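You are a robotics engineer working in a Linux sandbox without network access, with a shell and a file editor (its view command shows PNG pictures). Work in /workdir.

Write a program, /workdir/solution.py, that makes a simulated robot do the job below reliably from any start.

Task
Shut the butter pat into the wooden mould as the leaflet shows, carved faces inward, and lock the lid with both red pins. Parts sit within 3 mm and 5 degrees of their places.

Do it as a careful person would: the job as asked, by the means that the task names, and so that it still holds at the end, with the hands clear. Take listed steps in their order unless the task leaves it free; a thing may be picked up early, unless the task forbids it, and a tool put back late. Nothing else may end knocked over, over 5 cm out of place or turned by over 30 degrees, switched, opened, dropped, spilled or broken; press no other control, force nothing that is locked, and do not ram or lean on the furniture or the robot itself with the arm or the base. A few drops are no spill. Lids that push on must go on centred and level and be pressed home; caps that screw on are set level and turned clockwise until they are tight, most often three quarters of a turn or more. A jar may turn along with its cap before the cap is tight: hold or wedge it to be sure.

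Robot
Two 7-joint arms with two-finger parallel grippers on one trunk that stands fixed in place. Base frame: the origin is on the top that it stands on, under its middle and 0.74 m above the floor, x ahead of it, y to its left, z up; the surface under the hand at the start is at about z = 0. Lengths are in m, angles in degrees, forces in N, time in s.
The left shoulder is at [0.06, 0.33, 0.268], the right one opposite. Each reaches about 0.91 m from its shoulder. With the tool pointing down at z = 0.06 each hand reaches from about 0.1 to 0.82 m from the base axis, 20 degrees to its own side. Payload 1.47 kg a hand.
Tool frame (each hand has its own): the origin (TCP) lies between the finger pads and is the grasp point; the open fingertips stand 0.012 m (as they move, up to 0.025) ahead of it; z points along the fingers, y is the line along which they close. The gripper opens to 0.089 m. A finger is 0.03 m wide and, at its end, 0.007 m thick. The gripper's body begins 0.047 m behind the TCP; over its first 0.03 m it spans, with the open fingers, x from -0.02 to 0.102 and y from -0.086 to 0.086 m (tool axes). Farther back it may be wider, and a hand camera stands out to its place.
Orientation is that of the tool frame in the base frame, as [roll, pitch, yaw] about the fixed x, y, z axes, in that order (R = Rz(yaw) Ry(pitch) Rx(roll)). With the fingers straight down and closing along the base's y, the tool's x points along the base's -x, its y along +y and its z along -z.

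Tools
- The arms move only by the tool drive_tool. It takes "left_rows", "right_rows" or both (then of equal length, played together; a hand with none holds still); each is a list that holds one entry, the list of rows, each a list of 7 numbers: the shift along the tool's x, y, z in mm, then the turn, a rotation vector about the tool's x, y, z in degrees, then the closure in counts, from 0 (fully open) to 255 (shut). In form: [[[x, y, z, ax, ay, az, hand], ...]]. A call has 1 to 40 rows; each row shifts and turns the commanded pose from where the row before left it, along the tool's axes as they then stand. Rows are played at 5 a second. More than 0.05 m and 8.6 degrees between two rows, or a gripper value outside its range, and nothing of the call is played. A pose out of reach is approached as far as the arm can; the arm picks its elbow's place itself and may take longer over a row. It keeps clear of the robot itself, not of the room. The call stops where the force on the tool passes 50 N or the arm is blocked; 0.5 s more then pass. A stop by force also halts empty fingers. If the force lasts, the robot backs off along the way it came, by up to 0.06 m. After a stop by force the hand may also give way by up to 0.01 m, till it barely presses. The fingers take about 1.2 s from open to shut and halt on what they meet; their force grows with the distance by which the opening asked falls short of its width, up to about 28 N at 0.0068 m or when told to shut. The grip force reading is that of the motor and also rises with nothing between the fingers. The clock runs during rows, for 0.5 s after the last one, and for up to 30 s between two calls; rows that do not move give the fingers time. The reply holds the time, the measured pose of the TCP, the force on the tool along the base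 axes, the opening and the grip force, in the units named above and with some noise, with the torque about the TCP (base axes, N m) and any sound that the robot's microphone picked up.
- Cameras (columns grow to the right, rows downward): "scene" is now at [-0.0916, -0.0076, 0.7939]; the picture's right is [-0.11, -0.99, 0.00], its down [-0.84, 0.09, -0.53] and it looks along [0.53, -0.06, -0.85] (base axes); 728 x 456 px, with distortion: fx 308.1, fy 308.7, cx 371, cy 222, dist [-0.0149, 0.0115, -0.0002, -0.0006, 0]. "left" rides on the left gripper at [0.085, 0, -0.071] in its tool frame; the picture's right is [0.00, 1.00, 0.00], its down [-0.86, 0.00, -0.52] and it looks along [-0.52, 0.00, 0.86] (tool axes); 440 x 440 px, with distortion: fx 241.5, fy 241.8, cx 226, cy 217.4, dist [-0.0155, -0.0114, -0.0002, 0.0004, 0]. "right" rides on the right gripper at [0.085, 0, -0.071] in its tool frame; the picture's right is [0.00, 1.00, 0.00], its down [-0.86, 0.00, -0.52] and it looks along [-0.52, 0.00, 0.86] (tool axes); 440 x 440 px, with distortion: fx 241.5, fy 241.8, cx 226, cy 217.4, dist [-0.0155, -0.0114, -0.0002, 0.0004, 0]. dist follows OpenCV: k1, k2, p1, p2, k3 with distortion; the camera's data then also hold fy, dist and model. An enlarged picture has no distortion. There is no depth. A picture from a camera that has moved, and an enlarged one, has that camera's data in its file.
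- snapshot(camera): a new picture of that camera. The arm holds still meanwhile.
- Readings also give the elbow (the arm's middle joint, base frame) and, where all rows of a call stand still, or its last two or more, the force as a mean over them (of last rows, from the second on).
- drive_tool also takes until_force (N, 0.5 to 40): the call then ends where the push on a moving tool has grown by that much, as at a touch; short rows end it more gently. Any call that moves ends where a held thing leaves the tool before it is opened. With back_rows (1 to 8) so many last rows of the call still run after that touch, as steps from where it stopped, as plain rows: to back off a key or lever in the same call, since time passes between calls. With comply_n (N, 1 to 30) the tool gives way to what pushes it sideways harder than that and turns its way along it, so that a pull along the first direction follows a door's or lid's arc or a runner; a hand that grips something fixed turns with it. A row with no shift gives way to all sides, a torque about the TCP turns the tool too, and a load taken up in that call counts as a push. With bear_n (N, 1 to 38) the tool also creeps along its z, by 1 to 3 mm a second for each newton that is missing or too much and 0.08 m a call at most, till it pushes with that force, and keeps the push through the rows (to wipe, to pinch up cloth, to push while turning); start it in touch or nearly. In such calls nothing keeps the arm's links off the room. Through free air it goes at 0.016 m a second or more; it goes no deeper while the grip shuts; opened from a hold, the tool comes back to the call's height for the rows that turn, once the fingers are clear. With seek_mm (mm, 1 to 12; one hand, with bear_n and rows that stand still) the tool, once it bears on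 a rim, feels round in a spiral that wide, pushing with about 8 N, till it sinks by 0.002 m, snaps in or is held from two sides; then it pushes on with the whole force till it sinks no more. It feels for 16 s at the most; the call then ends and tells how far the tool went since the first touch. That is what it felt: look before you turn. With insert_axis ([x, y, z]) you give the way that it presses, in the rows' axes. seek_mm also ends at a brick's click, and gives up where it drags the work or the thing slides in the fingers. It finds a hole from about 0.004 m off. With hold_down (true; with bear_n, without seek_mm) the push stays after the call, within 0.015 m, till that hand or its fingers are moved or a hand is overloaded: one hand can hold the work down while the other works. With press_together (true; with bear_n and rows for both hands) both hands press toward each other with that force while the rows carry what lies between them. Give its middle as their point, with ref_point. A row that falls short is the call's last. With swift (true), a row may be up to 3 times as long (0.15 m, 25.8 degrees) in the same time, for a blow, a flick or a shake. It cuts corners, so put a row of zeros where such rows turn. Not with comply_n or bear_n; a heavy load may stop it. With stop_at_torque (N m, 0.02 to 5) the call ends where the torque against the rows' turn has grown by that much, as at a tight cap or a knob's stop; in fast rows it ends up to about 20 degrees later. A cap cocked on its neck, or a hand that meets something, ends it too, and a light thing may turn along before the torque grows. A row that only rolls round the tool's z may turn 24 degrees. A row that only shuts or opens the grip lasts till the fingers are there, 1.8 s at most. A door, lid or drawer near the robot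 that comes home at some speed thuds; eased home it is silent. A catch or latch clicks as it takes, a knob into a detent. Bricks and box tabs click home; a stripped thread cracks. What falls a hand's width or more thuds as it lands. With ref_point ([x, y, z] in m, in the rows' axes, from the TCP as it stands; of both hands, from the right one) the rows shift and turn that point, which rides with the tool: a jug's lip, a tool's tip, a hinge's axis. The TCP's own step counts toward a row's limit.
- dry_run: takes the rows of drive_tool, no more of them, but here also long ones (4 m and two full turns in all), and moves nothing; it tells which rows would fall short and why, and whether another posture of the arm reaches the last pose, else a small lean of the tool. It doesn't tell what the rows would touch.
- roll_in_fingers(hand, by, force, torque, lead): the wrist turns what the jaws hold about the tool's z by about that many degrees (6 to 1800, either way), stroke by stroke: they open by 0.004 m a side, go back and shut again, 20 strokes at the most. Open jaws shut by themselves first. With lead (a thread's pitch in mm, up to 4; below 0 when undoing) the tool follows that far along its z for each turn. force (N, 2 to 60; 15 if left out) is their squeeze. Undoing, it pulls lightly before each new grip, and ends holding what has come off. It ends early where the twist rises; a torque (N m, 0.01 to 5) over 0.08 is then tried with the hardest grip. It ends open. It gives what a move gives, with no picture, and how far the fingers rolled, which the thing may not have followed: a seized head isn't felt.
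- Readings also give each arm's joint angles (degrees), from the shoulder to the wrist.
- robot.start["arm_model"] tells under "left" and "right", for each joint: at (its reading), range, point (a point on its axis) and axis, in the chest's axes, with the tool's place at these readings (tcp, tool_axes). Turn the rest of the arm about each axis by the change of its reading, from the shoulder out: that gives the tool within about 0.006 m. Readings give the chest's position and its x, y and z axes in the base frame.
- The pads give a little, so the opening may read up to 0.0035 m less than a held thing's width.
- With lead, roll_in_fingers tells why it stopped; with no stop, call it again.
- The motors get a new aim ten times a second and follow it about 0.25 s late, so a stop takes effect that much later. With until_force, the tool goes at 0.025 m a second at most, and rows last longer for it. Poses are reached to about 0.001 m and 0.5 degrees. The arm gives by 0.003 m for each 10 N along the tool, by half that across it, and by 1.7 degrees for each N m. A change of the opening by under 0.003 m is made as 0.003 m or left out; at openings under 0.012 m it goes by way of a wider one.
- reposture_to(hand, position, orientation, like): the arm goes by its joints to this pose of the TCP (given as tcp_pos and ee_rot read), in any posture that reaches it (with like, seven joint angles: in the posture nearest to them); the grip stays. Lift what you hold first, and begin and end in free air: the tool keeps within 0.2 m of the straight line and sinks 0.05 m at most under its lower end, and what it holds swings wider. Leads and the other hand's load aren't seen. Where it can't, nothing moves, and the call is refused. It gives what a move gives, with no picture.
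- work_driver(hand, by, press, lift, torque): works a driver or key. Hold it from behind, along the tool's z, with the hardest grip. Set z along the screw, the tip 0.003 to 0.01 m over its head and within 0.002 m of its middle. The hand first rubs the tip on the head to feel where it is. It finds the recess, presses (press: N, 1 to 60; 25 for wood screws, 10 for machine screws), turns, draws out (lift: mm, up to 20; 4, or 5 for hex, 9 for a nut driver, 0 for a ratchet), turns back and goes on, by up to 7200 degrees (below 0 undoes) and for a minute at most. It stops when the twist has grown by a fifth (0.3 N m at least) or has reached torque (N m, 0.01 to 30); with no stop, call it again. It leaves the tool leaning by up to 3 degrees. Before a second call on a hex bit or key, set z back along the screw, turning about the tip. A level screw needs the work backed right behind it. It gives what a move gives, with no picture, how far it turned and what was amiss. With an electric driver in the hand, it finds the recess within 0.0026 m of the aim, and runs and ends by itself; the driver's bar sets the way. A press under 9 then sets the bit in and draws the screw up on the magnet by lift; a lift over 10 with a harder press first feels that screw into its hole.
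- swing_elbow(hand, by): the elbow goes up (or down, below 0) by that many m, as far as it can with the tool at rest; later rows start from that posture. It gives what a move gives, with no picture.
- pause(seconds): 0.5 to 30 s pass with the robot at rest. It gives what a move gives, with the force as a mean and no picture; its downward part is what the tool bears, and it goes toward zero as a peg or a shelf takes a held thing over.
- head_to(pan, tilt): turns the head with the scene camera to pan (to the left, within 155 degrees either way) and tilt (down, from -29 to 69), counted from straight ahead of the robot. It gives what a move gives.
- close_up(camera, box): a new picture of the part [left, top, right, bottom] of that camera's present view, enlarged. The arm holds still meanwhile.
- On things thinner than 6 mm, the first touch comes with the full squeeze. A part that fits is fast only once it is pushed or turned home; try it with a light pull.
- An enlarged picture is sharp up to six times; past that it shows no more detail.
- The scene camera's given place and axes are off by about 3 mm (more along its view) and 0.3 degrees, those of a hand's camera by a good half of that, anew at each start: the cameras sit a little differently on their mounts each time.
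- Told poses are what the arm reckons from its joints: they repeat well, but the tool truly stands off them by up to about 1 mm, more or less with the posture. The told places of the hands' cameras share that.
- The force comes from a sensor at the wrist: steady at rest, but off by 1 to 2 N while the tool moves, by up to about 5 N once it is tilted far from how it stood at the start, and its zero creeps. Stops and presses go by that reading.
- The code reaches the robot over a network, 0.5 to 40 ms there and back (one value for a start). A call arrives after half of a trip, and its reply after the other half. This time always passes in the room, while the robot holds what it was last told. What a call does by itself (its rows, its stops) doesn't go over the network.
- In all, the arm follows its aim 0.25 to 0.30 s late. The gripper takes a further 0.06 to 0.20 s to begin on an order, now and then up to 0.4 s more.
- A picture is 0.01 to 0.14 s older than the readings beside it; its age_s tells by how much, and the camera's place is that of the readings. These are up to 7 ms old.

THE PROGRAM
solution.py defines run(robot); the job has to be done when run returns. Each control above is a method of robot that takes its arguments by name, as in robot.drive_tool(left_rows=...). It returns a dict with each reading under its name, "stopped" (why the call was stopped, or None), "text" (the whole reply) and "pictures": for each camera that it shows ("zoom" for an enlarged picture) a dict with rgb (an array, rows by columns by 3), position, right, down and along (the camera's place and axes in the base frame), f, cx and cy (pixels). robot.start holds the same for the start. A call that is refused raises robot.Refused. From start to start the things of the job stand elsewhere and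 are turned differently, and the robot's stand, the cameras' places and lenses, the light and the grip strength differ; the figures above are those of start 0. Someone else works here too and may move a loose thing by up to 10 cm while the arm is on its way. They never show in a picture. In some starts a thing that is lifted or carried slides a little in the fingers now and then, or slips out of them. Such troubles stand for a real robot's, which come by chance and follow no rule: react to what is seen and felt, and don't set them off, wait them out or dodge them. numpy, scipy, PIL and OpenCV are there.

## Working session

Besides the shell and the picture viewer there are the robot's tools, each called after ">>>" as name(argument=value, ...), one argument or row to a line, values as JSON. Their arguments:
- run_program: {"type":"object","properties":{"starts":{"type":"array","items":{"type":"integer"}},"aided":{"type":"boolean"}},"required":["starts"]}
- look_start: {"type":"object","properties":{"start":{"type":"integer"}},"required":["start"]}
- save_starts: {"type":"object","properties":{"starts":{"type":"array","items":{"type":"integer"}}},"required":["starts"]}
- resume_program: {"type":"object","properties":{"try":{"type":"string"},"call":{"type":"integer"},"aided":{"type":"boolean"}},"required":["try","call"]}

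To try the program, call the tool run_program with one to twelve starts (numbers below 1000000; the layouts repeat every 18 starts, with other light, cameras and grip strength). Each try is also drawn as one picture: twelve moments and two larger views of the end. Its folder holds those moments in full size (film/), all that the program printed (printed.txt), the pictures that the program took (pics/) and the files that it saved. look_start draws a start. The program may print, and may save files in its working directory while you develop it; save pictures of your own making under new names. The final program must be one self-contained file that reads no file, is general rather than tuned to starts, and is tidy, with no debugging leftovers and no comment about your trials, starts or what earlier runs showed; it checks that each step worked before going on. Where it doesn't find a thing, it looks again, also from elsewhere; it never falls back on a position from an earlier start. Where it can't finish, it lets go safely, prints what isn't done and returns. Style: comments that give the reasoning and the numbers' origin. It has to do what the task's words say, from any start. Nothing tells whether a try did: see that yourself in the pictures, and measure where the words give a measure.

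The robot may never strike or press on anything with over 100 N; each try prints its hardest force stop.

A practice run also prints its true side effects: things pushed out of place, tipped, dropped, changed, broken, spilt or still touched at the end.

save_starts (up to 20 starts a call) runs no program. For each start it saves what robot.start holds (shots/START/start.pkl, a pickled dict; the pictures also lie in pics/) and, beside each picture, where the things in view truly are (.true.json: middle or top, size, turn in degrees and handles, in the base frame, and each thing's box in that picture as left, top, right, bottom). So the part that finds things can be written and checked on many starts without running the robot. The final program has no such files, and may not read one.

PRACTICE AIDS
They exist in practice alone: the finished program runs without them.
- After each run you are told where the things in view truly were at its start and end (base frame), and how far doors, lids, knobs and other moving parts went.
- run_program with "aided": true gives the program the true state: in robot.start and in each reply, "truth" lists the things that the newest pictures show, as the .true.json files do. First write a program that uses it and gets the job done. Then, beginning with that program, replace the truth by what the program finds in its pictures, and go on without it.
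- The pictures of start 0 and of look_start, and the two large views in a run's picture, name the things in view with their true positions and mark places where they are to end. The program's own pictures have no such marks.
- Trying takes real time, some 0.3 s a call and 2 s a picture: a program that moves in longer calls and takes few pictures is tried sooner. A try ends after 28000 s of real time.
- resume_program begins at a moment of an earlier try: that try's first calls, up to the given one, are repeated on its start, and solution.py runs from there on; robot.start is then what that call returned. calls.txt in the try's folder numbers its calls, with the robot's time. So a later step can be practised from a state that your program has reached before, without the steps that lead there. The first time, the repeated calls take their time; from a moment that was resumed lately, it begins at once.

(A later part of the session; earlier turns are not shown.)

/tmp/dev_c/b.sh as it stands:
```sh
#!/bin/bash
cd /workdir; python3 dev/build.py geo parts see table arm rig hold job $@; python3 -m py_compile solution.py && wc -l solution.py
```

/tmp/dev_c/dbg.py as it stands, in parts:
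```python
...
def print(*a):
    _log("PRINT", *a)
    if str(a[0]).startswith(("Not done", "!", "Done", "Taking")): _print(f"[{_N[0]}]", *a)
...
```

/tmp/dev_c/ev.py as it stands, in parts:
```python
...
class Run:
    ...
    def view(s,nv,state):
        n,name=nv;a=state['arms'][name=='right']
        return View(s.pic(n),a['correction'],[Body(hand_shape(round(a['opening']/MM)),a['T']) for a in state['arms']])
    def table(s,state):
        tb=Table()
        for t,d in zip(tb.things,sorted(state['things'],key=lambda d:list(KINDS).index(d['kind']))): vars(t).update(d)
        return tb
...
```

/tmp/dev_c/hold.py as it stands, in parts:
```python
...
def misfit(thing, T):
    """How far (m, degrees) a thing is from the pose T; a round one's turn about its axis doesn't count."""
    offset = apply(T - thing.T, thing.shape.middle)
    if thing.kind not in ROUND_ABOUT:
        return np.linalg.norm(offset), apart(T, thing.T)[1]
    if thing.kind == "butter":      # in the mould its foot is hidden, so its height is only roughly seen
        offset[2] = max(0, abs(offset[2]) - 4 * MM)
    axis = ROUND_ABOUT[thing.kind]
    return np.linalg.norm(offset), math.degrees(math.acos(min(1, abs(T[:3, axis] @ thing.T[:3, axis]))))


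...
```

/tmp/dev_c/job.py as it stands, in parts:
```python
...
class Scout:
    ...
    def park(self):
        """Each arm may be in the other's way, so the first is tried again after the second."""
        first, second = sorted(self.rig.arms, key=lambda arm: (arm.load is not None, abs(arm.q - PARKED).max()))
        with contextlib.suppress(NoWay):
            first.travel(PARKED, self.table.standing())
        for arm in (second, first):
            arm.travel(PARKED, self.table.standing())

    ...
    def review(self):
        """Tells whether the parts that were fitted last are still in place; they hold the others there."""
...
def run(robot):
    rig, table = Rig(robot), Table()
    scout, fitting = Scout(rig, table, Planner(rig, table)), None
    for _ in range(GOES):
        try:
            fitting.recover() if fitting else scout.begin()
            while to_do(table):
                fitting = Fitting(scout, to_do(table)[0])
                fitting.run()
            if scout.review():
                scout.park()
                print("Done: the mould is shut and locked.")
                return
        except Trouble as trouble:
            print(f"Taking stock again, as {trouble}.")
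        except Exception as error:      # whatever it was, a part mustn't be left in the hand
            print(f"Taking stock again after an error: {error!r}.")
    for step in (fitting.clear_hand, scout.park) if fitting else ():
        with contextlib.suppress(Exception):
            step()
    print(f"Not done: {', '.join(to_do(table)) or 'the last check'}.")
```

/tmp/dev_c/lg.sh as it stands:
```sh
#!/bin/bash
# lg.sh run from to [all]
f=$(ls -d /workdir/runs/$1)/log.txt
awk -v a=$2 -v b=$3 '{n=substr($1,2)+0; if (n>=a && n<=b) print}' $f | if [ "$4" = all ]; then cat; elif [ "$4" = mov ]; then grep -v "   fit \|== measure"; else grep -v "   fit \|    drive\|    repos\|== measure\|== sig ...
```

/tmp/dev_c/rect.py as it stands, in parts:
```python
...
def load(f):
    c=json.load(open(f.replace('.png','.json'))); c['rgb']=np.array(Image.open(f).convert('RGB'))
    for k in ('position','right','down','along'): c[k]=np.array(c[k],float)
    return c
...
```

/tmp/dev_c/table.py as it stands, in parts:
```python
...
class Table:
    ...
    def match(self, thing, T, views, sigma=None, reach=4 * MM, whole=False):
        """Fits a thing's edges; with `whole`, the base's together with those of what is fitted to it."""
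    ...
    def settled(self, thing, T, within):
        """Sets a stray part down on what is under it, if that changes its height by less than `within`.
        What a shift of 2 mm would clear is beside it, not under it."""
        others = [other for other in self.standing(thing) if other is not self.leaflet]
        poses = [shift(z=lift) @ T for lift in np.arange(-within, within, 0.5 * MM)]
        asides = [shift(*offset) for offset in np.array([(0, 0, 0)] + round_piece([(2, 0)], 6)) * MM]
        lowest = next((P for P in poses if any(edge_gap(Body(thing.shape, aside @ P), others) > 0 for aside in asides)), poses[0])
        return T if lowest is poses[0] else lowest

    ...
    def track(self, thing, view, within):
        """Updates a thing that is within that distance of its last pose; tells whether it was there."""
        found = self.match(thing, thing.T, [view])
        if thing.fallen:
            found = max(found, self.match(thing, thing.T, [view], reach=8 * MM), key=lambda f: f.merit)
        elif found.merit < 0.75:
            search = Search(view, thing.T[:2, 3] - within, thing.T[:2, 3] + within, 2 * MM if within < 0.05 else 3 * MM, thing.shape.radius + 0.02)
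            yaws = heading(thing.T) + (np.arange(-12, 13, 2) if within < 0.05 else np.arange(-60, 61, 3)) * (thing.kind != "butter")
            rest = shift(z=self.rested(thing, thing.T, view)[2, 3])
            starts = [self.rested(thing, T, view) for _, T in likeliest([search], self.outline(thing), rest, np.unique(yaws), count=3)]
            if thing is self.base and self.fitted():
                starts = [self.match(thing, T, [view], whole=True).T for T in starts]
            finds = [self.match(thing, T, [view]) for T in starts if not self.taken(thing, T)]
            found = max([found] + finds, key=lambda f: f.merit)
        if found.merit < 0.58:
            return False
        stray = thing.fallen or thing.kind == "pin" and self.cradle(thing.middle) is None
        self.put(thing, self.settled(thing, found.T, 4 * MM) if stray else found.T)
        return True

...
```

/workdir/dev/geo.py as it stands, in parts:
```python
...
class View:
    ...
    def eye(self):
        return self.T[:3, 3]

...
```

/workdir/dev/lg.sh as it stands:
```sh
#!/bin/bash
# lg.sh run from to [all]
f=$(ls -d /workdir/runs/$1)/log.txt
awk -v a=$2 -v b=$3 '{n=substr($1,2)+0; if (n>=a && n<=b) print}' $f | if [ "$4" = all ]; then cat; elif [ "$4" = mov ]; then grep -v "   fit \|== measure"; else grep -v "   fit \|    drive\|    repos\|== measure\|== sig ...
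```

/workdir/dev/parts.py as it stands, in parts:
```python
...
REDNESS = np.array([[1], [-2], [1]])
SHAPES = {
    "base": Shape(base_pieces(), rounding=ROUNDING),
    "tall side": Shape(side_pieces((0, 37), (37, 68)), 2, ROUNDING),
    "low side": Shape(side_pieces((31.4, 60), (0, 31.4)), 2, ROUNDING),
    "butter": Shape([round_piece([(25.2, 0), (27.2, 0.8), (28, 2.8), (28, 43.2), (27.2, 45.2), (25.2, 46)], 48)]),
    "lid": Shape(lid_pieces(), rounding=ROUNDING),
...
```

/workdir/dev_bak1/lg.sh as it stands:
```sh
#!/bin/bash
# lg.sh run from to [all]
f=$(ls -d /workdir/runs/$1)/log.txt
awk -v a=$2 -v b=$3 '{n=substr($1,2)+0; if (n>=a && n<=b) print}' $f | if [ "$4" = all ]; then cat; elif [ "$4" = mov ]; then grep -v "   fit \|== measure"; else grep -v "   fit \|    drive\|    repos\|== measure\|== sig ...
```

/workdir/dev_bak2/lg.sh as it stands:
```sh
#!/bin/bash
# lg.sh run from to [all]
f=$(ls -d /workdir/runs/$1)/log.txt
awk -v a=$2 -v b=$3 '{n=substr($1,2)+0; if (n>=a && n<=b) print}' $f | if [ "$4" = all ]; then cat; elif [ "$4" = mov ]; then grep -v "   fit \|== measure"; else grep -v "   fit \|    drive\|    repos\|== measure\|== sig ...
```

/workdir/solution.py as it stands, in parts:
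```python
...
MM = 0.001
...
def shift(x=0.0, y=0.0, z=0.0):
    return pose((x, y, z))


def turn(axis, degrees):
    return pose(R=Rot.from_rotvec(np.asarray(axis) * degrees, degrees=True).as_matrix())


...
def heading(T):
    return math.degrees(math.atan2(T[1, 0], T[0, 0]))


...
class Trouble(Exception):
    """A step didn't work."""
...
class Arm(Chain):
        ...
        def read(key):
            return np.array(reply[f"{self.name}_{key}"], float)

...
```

```bash
cd /workdir/dev && cat > v5.py <<'E'
from ev import *
import copy
for d in sorted(glob.glob('/workdir/runs/029_*')):
    R=Run(d.split('/')[-1]);seen=set();print(d[-3:])
    for e in R.ev[::-1]:
        st=e['state'];th=st['things'][e['i']]
        if th['kind']!='pin' or not e['views'][0] or e['match']<.8 or th['held'] or (e['n'],e['i']) in seen: continue
        if len(e['views'])>2: continue
        seen.add((e['n'],e['i']))
        tr=[np.array(x['centre'])*1e3 for k in range(e['n']-1,e['n']+1) for x in R.log['truth'].get(k,[]) if x['name']=='locking pin']
        if not tr: continue
        c=min(tr,key=lambda c:np.linalg.norm(c-e['T'][:3,3]*1e3))
        tb=R.table(st);vs=[R.view(v,st) for v in e['views']]
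        if len(vs)==1 and vs[0].f<600: continue
        for v,T in zip(vs,e['viewT']): v.T=T
        pin=tb.things[e['i']];pin.shape=copy.copy(SHAPES['pin']);line=f"{e['n']} {len(vs)}v {e['views'][0][1][0]} true {c}"
        for hues,bleed in ((np.eye(3),1e-6),(REDNESS,1e-6),(REDNESS,1)):
            pin.shape.hues,pin.shape.bleed=hues,bleed
            T=e['T']
            for _ in range(2): f=tb.match(pin,T,vs,*e['args'][0][:1]);T=f.T
            line+=f" | dz {T[2,3]*1e3-c[2]:5.1f} p{math.degrees(math.asin(T[2,0])):5.1f} q{f.merit:.2f}"
        print(line)
E
python3 v5.py
```

```text
138
642 2v l true [292. 126.  95.] | dz   0.4 p -0.1 q0.96 | dz   0.4 p  0.3 q0.95 | dz   0.4 p  0.4 q0.96
642 2v l true [139.  96.  95.] | dz   0.6 p -0.1 q0.94 | dz   0.4 p  1.2 q0.93 | dz   0.8 p  0.3 q0.96
633 2v r true [139.  96.  95.] | dz  -0.3 p  0.0 q0.95 | dz  -0.4 p -0.2 q0.95 | dz  -0.1 p  0.0 q0.96
628 2v r true [139.  96.  95.] | dz  -0.3 p -0.0 q0.96 | dz  -0.4 p -0.0 q0.95 | dz  -0.2 p -0.1 q0.96
621 2v r true [143.  72.  94.] | dz   0.2 p  5.3 q0.94 | dz   0.1 p  5.3 q0.96 | dz   0.3 p  5.3 q0.96
588 1v r true [219. -39.   5.] | dz   0.3 p  0.5 q0.90 | dz  -0.7 p -0.1 q0.92 | dz   0.7 p  0.9 q0.92
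585 1v r true [219. -39.   5.] | dz   0.3 p  0.5 q0.93 | dz  -0.8 p -0.2 q0.94 | dz   1.7 p  1.4 q0.94
582 1v r true [219. -39.   5.] | dz   0.5 p  0.7 q0.93 | dz  -0.8 p -0.1 q0.94 | dz   2.0 p  1.7 q0.94
572 2v l true [292. 127.  95.] | dz  -0.9 p -0.1 q0.96 | dz  -0.9 p -0.1 q0.96 | dz  -0.9 p -0.2 q0.95
537 1v l true [221.   8.   5.] | dz   0.2 p  0.7 q0.89 | dz  -1.0 p -0.1 q0.89 | dz   0.5 p  0.7 q0.89
534 1v l true [221.   8.   5.] | dz   0.6 p  0.9 q0.91 | dz  -1.3 p -0.3 q0.91 | dz   0.7 p  0.7 q0.91
531 1v l true [221.   8.   5.] | dz  -3.3 p -1.8 q0.92 | dz  -1.3 p -0.2 q0.92 | dz   1.1 p  1.0 q0.92
524 2v l true [292. 127.  95.] | dz  -1.3 p -0.1 q0.90 | dz  -1.4 p -0.3 q0.96 | dz  -1.4 p -0.1 q0.95
519 2v l true [292. 127.  95.] | dz  -0.9 p  0.2 q0.93 | dz  -0.9 p -0.1 q0.94 | dz  -0.9 p  0.2 q0.95
512 2v l true [296. 102.  94.] | dz  -0.3 p  5.4 q0.94 | dz  -0.4 p  5.3 q0.92 | dz  -0.4 p  5.3 q0.94
480 1v l true [ 210. -324.   27.] | dz   0.1 p  0.3 q0.93 | dz  -0.6 p -0.1 q0.94 | dz  -0.6 p -0.1 q0.94
477 1v l true [ 210. -324.   27.] | dz   0.1 p  0.2 q0.94 | dz  -0.8 p -0.3 q0.94 | dz  -0.6 p -0.2 q0.94
474 1v l true [ 210. -324.   27.] | dz   0.1 p  0.1 q0.94 | dz  -0.7 p -0.3 q0.94 | dz  -0.6 p -0.3 q0.94
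452 1v l true [287. -15.   5.] | dz  -1.8 p -1.2 q0.94 | dz  -1.2 p -0.5 q0.94 | dz   0.6 p  0.7 q0.94
449 1v l true [287. -15.   5.] | dz  -2.1 p -1.7 q0.94 | dz  -1.0 p -0.5 q0.94 | dz   0.9 p  0.9 q0.94
414 1v r true [287. -16.   5.] | dz  -1.3 p -0.5 q0.93 | dz  -1.3 p -0.5 q0.93 | dz  -0.5 p  0.1 q0.93
411 1v r true [287. -16.   5.] | dz  -0.9 p -0.3 q0.93 | dz  -1.4 p -0.6 q0.94 | dz   0.1 p  0.4 q0.94
408 1v r true [287. -16.   5.] | dz  -1.5 p -0.7 q0.93 | dz  -2.0 p -0.9 q0.94 | dz   0.2 p  0.6 q0.94
365 1v l true [ 210. -260.   27.] | dz  -0.0 p -0.0 q0.93 | dz  -0.7 p -0.4 q0.94 | dz  -0.3 p -0.1 q0.94
362 1v l true [ 210. -260.   27.] | dz  -0.2 p -0.1 q0.94 | dz  -1.0 p -0.4 q0.94 | dz  -0.4 p -0.2 q0.94
359 1v l true [ 210. -260.   27.] | dz  -0.1 p -0.2 q0.94 | dz  -0.8 p -0.5 q0.94 | dz  -0.3 p -0.3 q0.94
142
614 2v l true [217. 113.  95.] | dz  -0.4 p -0.2 q0.96 | dz  -0.6 p -1.1 q0.95 | dz  -0.1 p -0.5 q0.96
614 2v l true [369. 148.  95.] | dz  -0.7 p -0.0 q0.96 | dz  -0.7 p -0.3 q0.96 | dz  -0.6 p -0.1 q0.96
604 2v r true [217. 113.  95.] | dz  -1.2 p  0.1 q0.93 | dz  -1.2 p  0.2 q0.96 | dz  -1.0 p  0.1 q0.96
599 2v r true [217. 113.  95.] | dz  -0.9 p  0.0 q0.94 | dz  -0.8 p  0.0 q0.96 | dz  -0.8 p  0.0 q0.96
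592 2v r true [222.  90.  94.] | dz  -1.0 p  5.8 q0.96 | dz  -1.1 p  5.9 q0.96 | dz  -0.9 p  5.7 q0.96
559 1v r true [421. -21.   5.] | dz  -2.1 p  1.1 q0.94 | dz  -1.4 p  0.3 q0.94 | dz  -0.2 p -0.4 q0.94
556 1v r true [421. -21.   5.] | dz  -2.6 p  1.5 q0.94 | dz  -1.5 p  0.4 q0.94 | dz   0.3 p -0.7 q0.94
553 1v r true [421. -21.   5.] | dz  -2.2 p  1.3 q0.94 | dz  -1.5 p  0.6 q0.94 | dz   0.5 p -0.7 q0.94
549 2v l true [369. 148.  95.] | dz  -0.9 p -0.1 q0.95 | dz  -0.9 p -0.3 q0.95 | dz  -0.7 p  0.2 q0.95
511 1v l true [ 253. -256.   15.] | dz  -0.9 p -0.1 q0.92 | dz  -0.9 p -0.1 q0.90 | dz  -0.7 p -0.0 q0.89
508 1v l true [ 253. -256.   15.] | dz  -1.2 p -0.2 q0.92 | dz  -1.5 p -0.3 q0.92 | dz  -1.0 p -0.1 q0.92
505 1v l true [ 253. -256.   15.] | dz  -1.3 p -0.3 q0.93 | dz  -1.4 p -0.4 q0.93 | dz  -0.8 p -0.1 q0.93
498 2v r true [369. 148.  95.] | dz  -0.5 p  0.3 q0.95 | dz  -0.5 p  0.4 q0.96 | dz  -0.5 p  0.3 q0.96
493 2v r true [369. 148.  95.] | dz  -0.5 p  0.3 q0.96 | dz  -0.5 p  0.3 q0.95 | dz  -0.5 p  0.2 q0.95
486 2v r true [374. 124.  94.] | dz   0.1 p  5.5 q0.96 | dz   0.1 p  5.7 q0.95 | dz   0.2 p  5.4 q0.96
454 1v r true [277. -89.  13.] | dz  -0.9 p 13.9 q0.94 | dz  -1.4 p 14.2 q0.93 | dz  -0.9 p 13.9 q0.93
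451 1v r true [277. -89.  13.] | dz  -1.1 p 14.2 q0.94 | dz  -1.4 p 14.3 q0.94 | dz  -0.6 p 13.7 q0.94
448 1v r true [277. -89.  13.] | dz  -1.1 p 14.1 q0.94 | dz  -1.6 p 14.5 q0.94 | dz  -0.6 p 13.7 q0.94
413 1v l true [ 233. -300.   27.] | dz  -0.6 p -0.1 q0.93 | dz  -1.1 p -0.3 q0.94 | dz  -0.8 p -0.2 q0.94
410 1v l true [ 233. -300.   27.] | dz  -0.1 p -0.2 q0.93 | dz  -0.7 p -0.5 q0.94 | dz  -0.3 p -0.3 q0.94
407 1v l true [ 233. -300.   27.] | dz  -0.5 p -0.2 q0.94 | dz  -1.2 p -0.5 q0.94 | dz  -0.7 p -0.3 q0.94
365 1v l true [ 242. -237.   27.] | dz  -0.8 p -0.2 q0.94 | dz  -1.3 p -0.5 q0.94 | dz  -0.9 p -0.3 q0.94
362 1v l true [ 242. -237.   27.] | dz  -1.2 p -0.2 q0.94 | dz  -1.4 p -0.4 q0.94 | dz  -0.9 p -0.3 q0.94
359 1v l true [ 242. -237.   27.] | dz  -0.8 p -0.4 q0.94 | dz  -1.2 p -0.6 q0.94 | dz  -0.5 p -0.4 q0.94
144
669 2v l true [486. -19.  95.] | dz  -1.7 p  0.2 q0.94 | dz  -1.8 p  0.6 q0.94 | dz  -1.6 p  0.2 q0.95
669 2v l true [ 417. -158.   95.] | dz  -2.9 p -1.4 q0.85 | dz  -2.3 p  0.8 q0.86 | dz  -2.6 p -1.0 q0.89
659 2v r true [486. -19.  95.] | dz  -0.5 p  0.1 q0.95 | dz  -0.5 p  0.2 q0.96 | dz  -0.4 p  0.2 q0.96
654 2v r true [486. -19.  95.] | dz  -1.1 p  0.1 q0.95 | dz  -1.1 p  0.1 q0.96 | dz  -1.1 p  0.1 q0.96
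647 2v r true [507. -29.  94.] | dz  -0.0 p  5.3 q0.95 | dz  -0.0 p  5.3 q0.96 | dz  -0.0 p  5.3 q0.96
614 1v r true [400.  82.   5.] | dz  -1.7 p -0.7 q0.94 | dz  -1.4 p -0.4 q0.94 | dz  -0.4 p  0.3 q0.94
611 1v r true [400.  82.   5.] | dz  -2.1 p -1.0 q0.94 | dz  -1.5 p -0.4 q0.94 | dz   0.3 p  0.8 q0.94
608 1v r true [400.  82.   5.] | dz  -2.2 p -1.1 q0.94 | dz  -1.8 p -0.6 q0.94 | dz   0.5 p  0.9 q0.94
593 1v l true [440. 157.   5.] | dz  -1.4 p -0.4 q0.94 | dz  -2.4 p -1.0 q0.94 | dz   0.0 p  0.6 q0.94
590 1v l true [440. 157.   5.] | dz  -1.5 p -0.5 q0.94 | dz  -2.8 p -1.4 q0.94 | dz   0.1 p  0.4 q0.94
585 2v r true [ 417. -158.   95.] | dz  -2.1 p  0.2 q0.96 | dz  -2.1 p  1.5 q0.90 | dz  -1.7 p  0.3 q0.96
541 1v l true [838.  97.  15.] | dz  -2.1 p  2.4 q0.94 | dz  -2.4 p  2.4 q0.94 | dz  -2.0 p  2.4 q0.94
538 1v l true [838.  97.  15.] | dz  -1.7 p  2.5 q0.94 | dz  -2.0 p  2.5 q0.94 | dz  -1.5 p  2.5 q0.94
535 1v l true [838.  97.  15.] | dz  -1.3 p  2.7 q0.94 | dz  -1.8 p  2.6 q0.94 | dz  -1.2 p  2.6 q0.94
506 2v r true [ 417. -158.   95.] | dz  -1.2 p  0.1 q0.95 | dz  -1.5 p -0.3 q0.88 | dz  -1.1 p  0.1 q0.96
501 2v r true [ 417. -158.   95.] | dz  -0.8 p  0.0 q0.96 | dz  -0.9 p -0.3 q0.88 | dz  -0.7 p  0.1 q0.96
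494 2v r true [ 440. -169.   94.] | dz  -1.1 p  5.4 q0.95 | dz  -1.0 p  5.2 q0.94 | dz  -1.0 p  5.4 q0.95
462 1v r true [ 663. -126.   15.] | dz  -1.3 p -0.1 q0.94 | dz  -1.9 p -0.5 q0.94 | dz  -0.7 p  0.2 q0.94
459 1v r true [ 663. -126.   15.] | dz  -1.3 p -0.1 q0.94 | dz  -2.2 p -0.8 q0.94 | dz  -0.4 p  0.4 q0.94
456 1v r true [ 663. -126.   15.] | dz  -1.3 p -0.3 q0.94 | dz  -2.1 p -0.8 q0.94 | dz  -0.1 p  0.5 q0.94
412 1v r true [824. -90.  27.] | dz  -1.1 p  0.3 q0.92 | dz  -1.5 p -0.1 q0.92 | dz  -1.1 p  0.2 q0.91
409 1v r true [824. -90.  27.] | dz  -0.9 p  0.4 q0.92 | dz  -1.4 p -0.0 q0.92 | dz  -1.0 p  0.2 q0.92
406 1v r true [824. -90.  27.] | dz  -0.9 p  0.2 q0.93 | dz  -1.3 p -0.0 q0.92 | dz  -0.9 p  0.1 q0.93
365 1v r true [760. -90.  27.] | dz  -0.1 p  0.8 q0.92 | dz  -1.0 p  0.3 q0.94 | dz  -0.8 p  0.3 q0.94
362 1v r true [760. -90.  27.] | dz  -0.1 p  0.7 q0.93 | dz  -1.0 p  0.2 q0.94 | dz  -0.8 p  0.3 q0.94
359 1v r true [760. -90.  27.] | dz  -0.4 p  0.6 q0.93 | dz  -1.3 p  0.1 q0.94 | dz  -1.2 p  0.2 q0.94
145
561 2v l true [187.  64.  95.] | dz  -0.6 p  0.3 q0.93 | dz  -1.6 p -1.9 q0.71 | dz   0.0 p  0.4 q0.96
561 2v l true [321. 144.  95.] | dz  -0.6 p  0.2 q0.89 | dz  -1.0 p -0.3 q0.89 | dz  -0.6 p  0.5 q0.96
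553 2v l true [187.  64.  95.] | dz  -0.9 p -0.0 q0.88 | dz  -1.3 p -0.3 q0.85 | dz  -0.9 p  0.1 q0.96
548 2v l true [187.  64.  95.] | dz  -0.8 p -0.1 q0.94 | dz  -1.0 p -0.9 q0.82 | dz  -0.9 p  0.1 q0.92
541 2v l true [200.  42.  94.] | dz  -0.4 p  5.5 q0.92 | dz  -0.2 p  5.5 q0.92 | dz  -0.5 p  5.2 q0.93
509 1v l true [ 199. -316.   27.] | dz  -0.1 p  0.7 q0.88 | dz  -1.0 p  0.1 q0.93 | dz  -0.9 p  0.1 q0.93
506 1v l true [ 199. -316.   27.] | dz  -0.0 p  0.5 q0.89 | dz  -1.0 p -0.0 q0.93 | dz  -0.8 p  0.0 q0.93
503 1v l true [ 199. -316.   27.] | dz   0.2 p  0.4 q0.90 | dz  -0.8 p -0.1 q0.94 | dz  -0.7 p -0.0 q0.94
494 2v l true [321. 145.  95.] | dz  -1.8 p -0.3 q0.89 | dz  -1.5 p  0.1 q0.86 | dz  -1.3 p  0.6 q0.90
489 2v l true [321. 145.  95.] | dz  -1.4 p -0.6 q0.85 | dz  -0.9 p -0.3 q0.79 | dz  -0.8 p  0.5 q0.83
482 2v l true [334. 123.  94.] | dz  -1.3 p  4.6 q0.88 | dz  -0.8 p  5.1 q0.87 | dz  -0.7 p  5.6 q0.90
448 1v l true [221. -66.   5.] | dz  -0.5 p -0.0 q0.90 | dz  -1.4 p  0.6 q0.93 | dz   0.0 p -0.3 q0.93
445 1v l true [221. -66.   5.] | dz  -0.2 p -0.2 q0.91 | dz  -1.3 p  0.5 q0.94 | dz   0.9 p -1.0 q0.94
442 1v l true [221. -66.   5.] | dz  -0.1 p -0.3 q0.91 | dz  -1.5 p  0.6 q0.94 | dz   0.6 p -0.7 q0.94
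407 1v l true [224. -62.   5.] | dz   0.5 p  1.1 q0.88 | dz  -1.3 p -0.1 q0.92 | dz   0.2 p  0.8 q0.92
404 1v l true [224. -62.   5.] | dz   0.1 p  0.8 q0.93 | dz  -1.3 p -0.1 q0.91 | dz   0.3 p  1.0 q0.91
401 1v l true [224. -62.   5.] | dz   0.7 p  1.1 q0.92 | dz  -1.3 p -0.2 q0.91 | dz   0.4 p  0.8 q0.91
365 1v l true [ 197. -251.   27.] | dz  -0.9 p  0.1 q0.91 | dz  -1.6 p  0.1 q0.94 | dz  -1.4 p  0.1 q0.94
362 1v l true [ 197. -251.   27.] | dz  -1.2 p  0.1 q0.94 | dz  -1.3 p  0.3 q0.94 | dz  -0.9 p  0.2 q0.94
359 1v l true [ 197. -251.   27.] | dz  -0.8 p  0.2 q0.93 | dz  -1.0 p  0.3 q0.94 | dz  -0.6 p  0.2 q0.94
```

```bash
cd /workdir && dev/lg.sh 029_start144 507 534 all | grep -v "repos\|fit pin 2" | head -50; python3 - <<'E'
import pickle
t=pickle.load(open('/workdir/runs/029_start144/log.pkl','rb'))['truth']
last=None
for k in sorted(t):
    p=[(x['centre'],x['yaw']) for x in t[k] if x['name']=='locking pin' and x['centre'][2]<.05]
    if p and p!=last and k>355: print(k,p);last=p
E
```

```text
[507 612s]     drive r 1 (466.2,-181.7,165.0 y154.3 t0.4) F[ 0.6 -0.6  0.1] o19.9 g0.0  
[510 621s] == hover pin
[511 621s]      fit board 1 m0.87 q0.87 s0.72 (736.5,-25.0,-1.0 y-0.2 t0.3) [-0.39  0.32 -0.65 -0.02 -0.04 -0.02]
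[511 621s]      fit pin 1 m0.02 q0.05 s1.00 (694.7,-112.9,15.8 y105.4 t1.3) [-0.67  0.23  0.48  0.    0.26 -0.13]
[511 621s]      fit pin 1 m0.02 q0.06 s1.00 (694.7,-112.9,15.8 y105.4 t1.3) [-0.69  0.26  0.49 -0.    0.26 -0.15]
[511 621s] == withdraw pin
[512 623s]     drive r 6 (696.4,-115.2,148.0 y105.6 t1.5) F[ 0.4 -0.6 -0.1] o19.9 g0.2  
[513 624s]     drive r 4 (696.5,-115.2,165.1 y105.6 t1.5) F[ 0.6 -0.4 -0.1] o19.9 g0.1  
[513 624s] == retrieve  pin
[513 624s] == look_twice   0.15
[518 635s]      fit board 1 m0.91 q0.90 s0.78 (737.0,-22.3,-1.0 y-0.3 t0.2) [ 0.46  2.77  0.01  0.   -0.1  -0.01]
[520 638s]      fit board 1 m0.94 q0.93 s0.86 (737.0,-22.1,-0.9 y-0.3 t0.0) [-0.01  0.14  0.16 -0.07 -0.19 -0.02]
[520 638s]       found None True
[520 638s] == choose pin
[520 638s] == survey 
[528 649s]       leaflet (765.7,248.2,0.7 y3.8 t0.3)  
[528 649s]       base (451.0,-88.0,-1.0 y64.1 t0.2)  
[528 649s]       board (737.0,-22.3,-1.0 y-0.3 t0.2)  
[528 649s]       rack (169.3,-27.2,-0.6 y5.7 t0.3)  
[528 649s]       tall side (487.9,-105.4,8.2 y64.0 t0.4)  fitted
[528 649s]       tall side (415.6,-71.2,9.0 y-115.9 t0.1)  fitted
[528 649s]       low side (468.6,-52.5,17.3 y153.9 t0.1)  fitted
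[528 649s]       low side (433.7,-124.4,16.5 y-25.7 t0.3)  fitted
[528 649s]       lid (451.4,-88.2,66.7 y64.1 t0.4)  fitted
[528 649s]       butter (450.9,-87.7,18.3 y-25.9 t0.4)  fitted
[528 649s]       pin (416.9,-158.2,93.9 y154.7 t0.1)  fitted
[528 649s]       pin (840.5,94.9,15.5 y139.7 t2.9)  
[528 649s] == check_on  
[531 655s]      fit board 1 m0.91 q0.89 s0.58 (736.6,-22.5,-1.8 y-0.2 t0.2) [-0.38 -0.28 -0.73  0.03 -0.02  0.06]
[531 655s]      fit pin 1 m0.99 q0.93 s1.00 (836.3,99.7,14.9 y137.7 t3.0) [ 6.09 -1.41 -0.32 -0.   -0.08 -2.11]
[532 660s]     drive l 1 (742.4,95.8,168.4 y0.2 t36.3) F[ 0.8  0.6 -0.5] o16.0 g0.1  
[533 662s] == hover pin
[534 662s]      fit board 1 m0.89 q0.84 s0.28 (737.4,-22.8,-2.3 y-0.4 t0.1) [ 0.8  -0.26 -0.55 -0.08 -0.09 -0.22]
[534 662s]      fit pin 1 m1.00 q0.94 s1.00 (837.0,99.6,14.2 y137.3 t2.8) [ 0.67 -0.03 -0.11  0.    0.01 -0.19]
356 [([0.76, -0.09, 0.027], 0.0), ([0.825, -0.09, 0.027], 0.0)]
368 [([0.759, -0.09, 0.027], 0.0), ([0.825, -0.09, 0.027], 0.0)]
369 [([0.824, -0.09, 0.027], 0.0)]
370 [([0.697, -0.112, 0.015], -166.0), ([0.824, -0.09, 0.027], 0.0)]
415 [([0.697, -0.112, 0.015], -166.0), ([0.822, -0.09, 0.027], 0.0)]
416 [([0.696, -0.112, 0.015], -166.0)]
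417 [([0.663, -0.126, 0.015], -160.0), ([0.774, 0.029, 0.015], -133.0)]
418 [([0.663, -0.126, 0.015], -160.0), ([0.838, 0.097, 0.015], 47.0)]
466 [([0.663, -0.125, 0.045], -160.0), ([0.838, 0.097, 0.015], 47.0)]
467 [([0.838, 0.097, 0.015], 47.0)]
544 [([0.838, 0.097, 0.015], 46.0)]
545 [([0.838, 0.097, 0.046], 46.0)]
551 [([0.44, 0.157, 0.022], -7.0)]
552 [([0.441, 0.157, 0.005], -2.0)]
554 [([0.44, 0.157, 0.005], -1.0)]
594 [([0.407, 0.096, 0.005], -6.0)]
595 [([0.406, 0.093, 0.005], -6.0)]
596 [([0.4, 0.082, 0.005], 174.0)]
617 [([0.398, 0.082, 0.005], 174.0)]
619 [([0.398, 0.083, 0.035], 174.0)]
```

```bash
cd /workdir && dev/lg.sh 029_start144 586 598 all | grep -v "fit pin 2" | head -40; echo; dev/lg.sh 029_start138 446 457 all | head -40; python3 - <<'E'
import pickle
t=pickle.load(open('/workdir/runs/029_start138/log.pkl','rb'))['truth']
last=None
for k in sorted(t):
    p=[(x['centre'],x['yaw']) for x in t[k] if x['name']=='locking pin' and x['centre'][2]<.05]
    if p and p!=last and 440<k<475: print(k,p);last=p
E
```

```text
[586 751s]     drive l 1 (539.6,60.7,208.9 y-120.2 t56.0) F[-1.1  0.9 -0.3] o19.9 g0.0  
[587 752s]     repos l 0 (656.0,212.6,355.1 y-95.4 t31.2) F[-0.6  0.  -0.6] o19.9 g0.1  dq0
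[588 754s]     repos l 0 (437.1,158.6,106.4 y-90.8 t0.2) F[ 0.8  0.9 -0.4] o19.9 g0.0  dq6
[588 754s] == hover pin
[589 754s]      fit pin 1 m1.00 q0.94 s1.00 (439.8,159.7,4.3 y-91.0 t2.1) [-0.7   1.76 -1.12  0.   -2.14 -0.15]
[589 754s]      fit pin 1 m1.00 q0.94 s1.00 (439.8,159.7,4.3 y-91.0 t2.1) [-0.72  1.77 -1.11 -0.   -2.13 -0.15]
[590 754s]      fit pin 1 m1.00 q0.94 s1.00 (439.5,158.7,5.8 y-91.0 t0.9) [ 0.98 -0.26 -0.46 -0.    1.12  0.02]
[590 754s]      fit pin 1 m1.00 q0.94 s1.00 (439.5,158.7,5.8 y-91.0 t0.9) [ 0.98 -0.26 -0.47  0.    1.13  0.02]
[591 756s]     drive l 4 (439.9,160.6,87.3 y-90.8 t0.8) F[ 0.3  1.  -0.3] o19.9 g0.1  
[592 756s]      fit pin 1 m1.00 q0.94 s1.00 (439.8,159.6,4.7 y-91.0 t2.3) [-0.96  0.2  -1.09 -0.   -1.38 -0.03]
[592 756s]      fit pin 1 m1.00 q0.94 s1.00 (439.8,159.6,4.7 y-91.0 t2.4) [-0.99  0.2  -1.11  0.   -1.42 -0.03]
[593 756s]      fit pin 1 m1.00 q0.94 s0.96 (439.7,158.6,6.0 y-91.0 t1.3) [ 0.95 -0.06 -0.78 -0.    1.06  0.06]
[593 756s]      fit pin 1 m1.00 q0.94 s0.96 (439.7,158.7,6.0 y-91.0 t1.3) [ 0.94 -0.06 -0.79  0.    1.04  0.06]
[594 759s]     drive l 5 (439.9,160.4,62.2 y-90.8 t1.2) F[ 0.7  1.  -0.4] o19.9 g0.1  
[595 759s]      fit pin 1 m0.00 q0.03 s1.00 (439.7,158.6,6.0 y-91.0 t1.3) [ 0.  0.  0. -0.  0.  0.]
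[595 759s]      fit pin 1 m0.00 q0.03 s1.00 (439.7,158.6,6.0 y-91.0 t1.3) [ 0.  0.  0. -0.  0. -0.]
[595 759s] == withdraw pin
[596 761s]     drive l 6 (439.5,160.3,92.6 y-90.8 t1.3) F[ 0.1  0.8 -1. ] o19.9 g0.1  
[597 764s]     drive l 15 (439.9,160.4,165.8 y-90.8 t1.3) F[ 0.4  1.1 -0.6] o19.9 g0.1  
[597 764s] == retrieve  pin
[597 764s] == look_twice   0.15
[598 769s]     repos l 0 (352.2,8.5,181.1 y59.8 t56.1) F[ 1.2  1.4 -0.1] o19.9 g0.0  dq2

[446 553s]     repos l 0 (376.5,-50.0,185.2 y48.1 t7.6) F[ 0.   0.3 -0.3] o20.0 g0.1  dq9
[447 554s]     repos l 0 (281.7,-19.4,107.6 y74.3 t2.2) F[-0.3  0.2  0.1] o20.0 g0.1  dq17
[447 554s] == hover pin
[448 554s]      fit base 1 m0.96 q0.82 s0.11 (214.3,112.2,-0.1 y10.6 t0.2) [-1.93  2.79 -0.01  0.01 -0.   -0.35]
[448 554s]      fit board 1 m0.97 q0.91 s0.29 (273.4,-238.9,-1.4 y-90.6 t0.4) [-0.02 -1.84  0.12 -0.13 -0.02 -0.73]
[448 554s]      fit pin 1 m1.00 q0.94 s1.00 (286.1,-14.4,5.4 y74.7 t2.8) [ 2.24 -2.98 -1.24  0.   -0.73  0.36]
[448 554s]      fit pin 1 m1.00 q0.94 s1.00 (286.1,-14.4,5.4 y74.7 t2.7) [ 2.25 -2.98 -1.24  0.   -0.71  0.36]
[449 554s]      fit pin 1 m1.00 q0.94 s1.00 (286.5,-13.7,6.6 y75.1 t1.4) [ 0.82 -0.2  -0.35  0.    1.35  0.37]
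[449 554s]      fit pin 1 m1.00 q0.94 s1.00 (286.5,-13.7,6.6 y75.1 t1.4) [ 0.81 -0.19 -0.37 -0.    1.35  0.37]
[450 557s]     drive l 5 (285.4,-15.5,87.0 y75.2 t1.8) F[-0.1 -0.3  0. ] o20.0 g0.2  
[451 557s]      fit base 1 m0.95 q0.85 s0.13 (214.4,111.9,-0.0 y10.6 t0.2) [ 0.11 -0.38  0.04 -0.   -0.01  0.04]
[451 557s]      fit board 1 m0.97 q0.90 s0.23 (273.7,-238.8,-1.4 y-90.5 t0.5) [-0.17  0.3  -0.04 -0.02  0.    0.1 ]
[451 557s]      fit pin 1 m1.00 q0.94 s1.00 (286.4,-14.4,5.6 y75.1 t3.0) [-0.77 -0.06 -0.49 -0.   -1.53  0.05]
[451 557s]      fit pin 1 m1.00 q0.94 s1.00 (286.4,-14.4,5.6 y75.1 t2.9) [-0.74 -0.06 -0.47 -0.   -1.48  0.04]
[452 557s]      fit pin 1 m1.00 q0.94 s1.00 (286.9,-13.8,6.4 y75.0 t1.3) [ 0.72 -0.27 -0.21 -0.    1.61 -0.09]
[452 557s]      fit pin 1 m1.00 q0.94 s1.00 (286.9,-13.8,6.4 y75.0 t1.3) [ 0.72 -0.27 -0.22  0.    1.63 -0.09]
[453 560s]     drive l 6 (286.4,-14.6,61.7 y75.2 t1.3) F[ 0.1 -0.1 -0.1] o20.0 g0.0  
[454 560s]      fit base 1 m0.93 q0.82 s0.10 (214.2,111.8,0.0 y10.7 t0.2) [-0.27 -0.03  0.05 -0.   -0.01  0.06]
[454 560s]      fit board 1 m0.86 q0.80 s0.15 (274.1,-239.1,-1.1 y-90.2 t0.4) [0.37 0.37 0.38 0.05 0.04 0.27]
[454 560s]      fit pin 1 m0.00 q0.03 s1.00 (286.9,-13.8,5.9 y75.0 t1.3) [ 0.  0.  0. -0.  0. -0.]
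[454 560s]      fit pin 1 m0.00 q0.03 s1.00 (286.9,-13.8,5.9 y75.0 t1.3) [ 0.  0.  0.  0. -0.  0.]
[454 560s] == withdraw pin
[455 562s]     drive l 6 (286.4,-15.3,92.3 y75.2 t1.3) F[ 0.1 -0.1  0.2] o20.0 g0.1  
[456 565s]     drive l 15 (286.3,-15.4,166.0 y75.2 t1.3) F[-0.2  0.1  0. ] o20.0 g0.2  
[456 565s] == retrieve  pin
[456 565s] == look_twice   0.15
[457 568s]     repos l 0 (579.6,347.8,387.1 y76.4 t20.6) F[ 0.3  0.1 -0.3] o20.0 g0.1  dq5
441 [([0.287, -0.015, 0.005], 165.0), ([0.21, -0.324, 0.027], -90.0)]
453 [([0.221, 0.008, 0.005], 146.0), ([0.21, -0.324, 0.027], -90.0)]
```

```bash
cd /workdir && python3 - <<'E'
def edit(p,*pairs):
    s=open(p).read()
    for a,b in pairs:
        assert s.count(a)==1,a
        s=s.replace(a,b)
    open(p,'w').write(s)
edit('dev/table.py',
('''        What a shift of 2 mm would clear is beside it, not under it."""
''','''        What a shift of 2 mm would clear is beside it, not under it."""
        if thing.kind == "pin" and abs(T[2, 0]) < 0.07:     # its tilt is seen to 3 degrees, and the lowest prop makes 8
            T = shift(*T[:3, 3]) @ turn(Z, heading(T))
'''),
('self.settled(thing, found.T, 4 * MM) if stray','self.settled(thing, found.T, 6 * MM) if stray'))
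edit('dev/hold.py',
('''    if thing.kind == "butter":      # in the mould its foot is hidden, so its height is only roughly seen
        offset[2] = max(0, abs(offset[2]) - 4 * MM)
''','''    # Their height is only roughly seen, and it is set by the mould's floor and by the post's hole.
    offset[2] = max(0, abs(offset[2]) - (4 if thing.kind == "butter" else 2.5) * MM)
'''))
edit('dev/job.py',
('''            if scout.review():
                scout.park()
                print("Done: the mould is shut and locked.")
                return
''','''            if not scout.review():
                raise Trouble("the last check didn't show both pins in their places")
            scout.park()
            print("Done: the mould is shut and locked.")
            return
'''))
E
dev/b.sh && cp solution.py dev/final_d.py && awk 'length>150' solution.py; grep -n -i -E "start[0-9 ]|trial|\btry [0-9]|earlier run|debug|pickle|open\(" solution.py | head -20
```

```text
2380 solution.py
1641:        bodies, offsets = self.table.standing(thing), np.linspace(start, start + stroke, 11)[1:] + 2 * MM * Z
1655:        """Ways to drag a thing by its top; the shut fingertips start 3 mm over it."""
1686:        """The best (thing, arm, grasp, posture to start from) with which one of the ways can then be gone, or None."""
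2053:        """Takes the part to the start of the best of the ways; gives where that one leads."""
```

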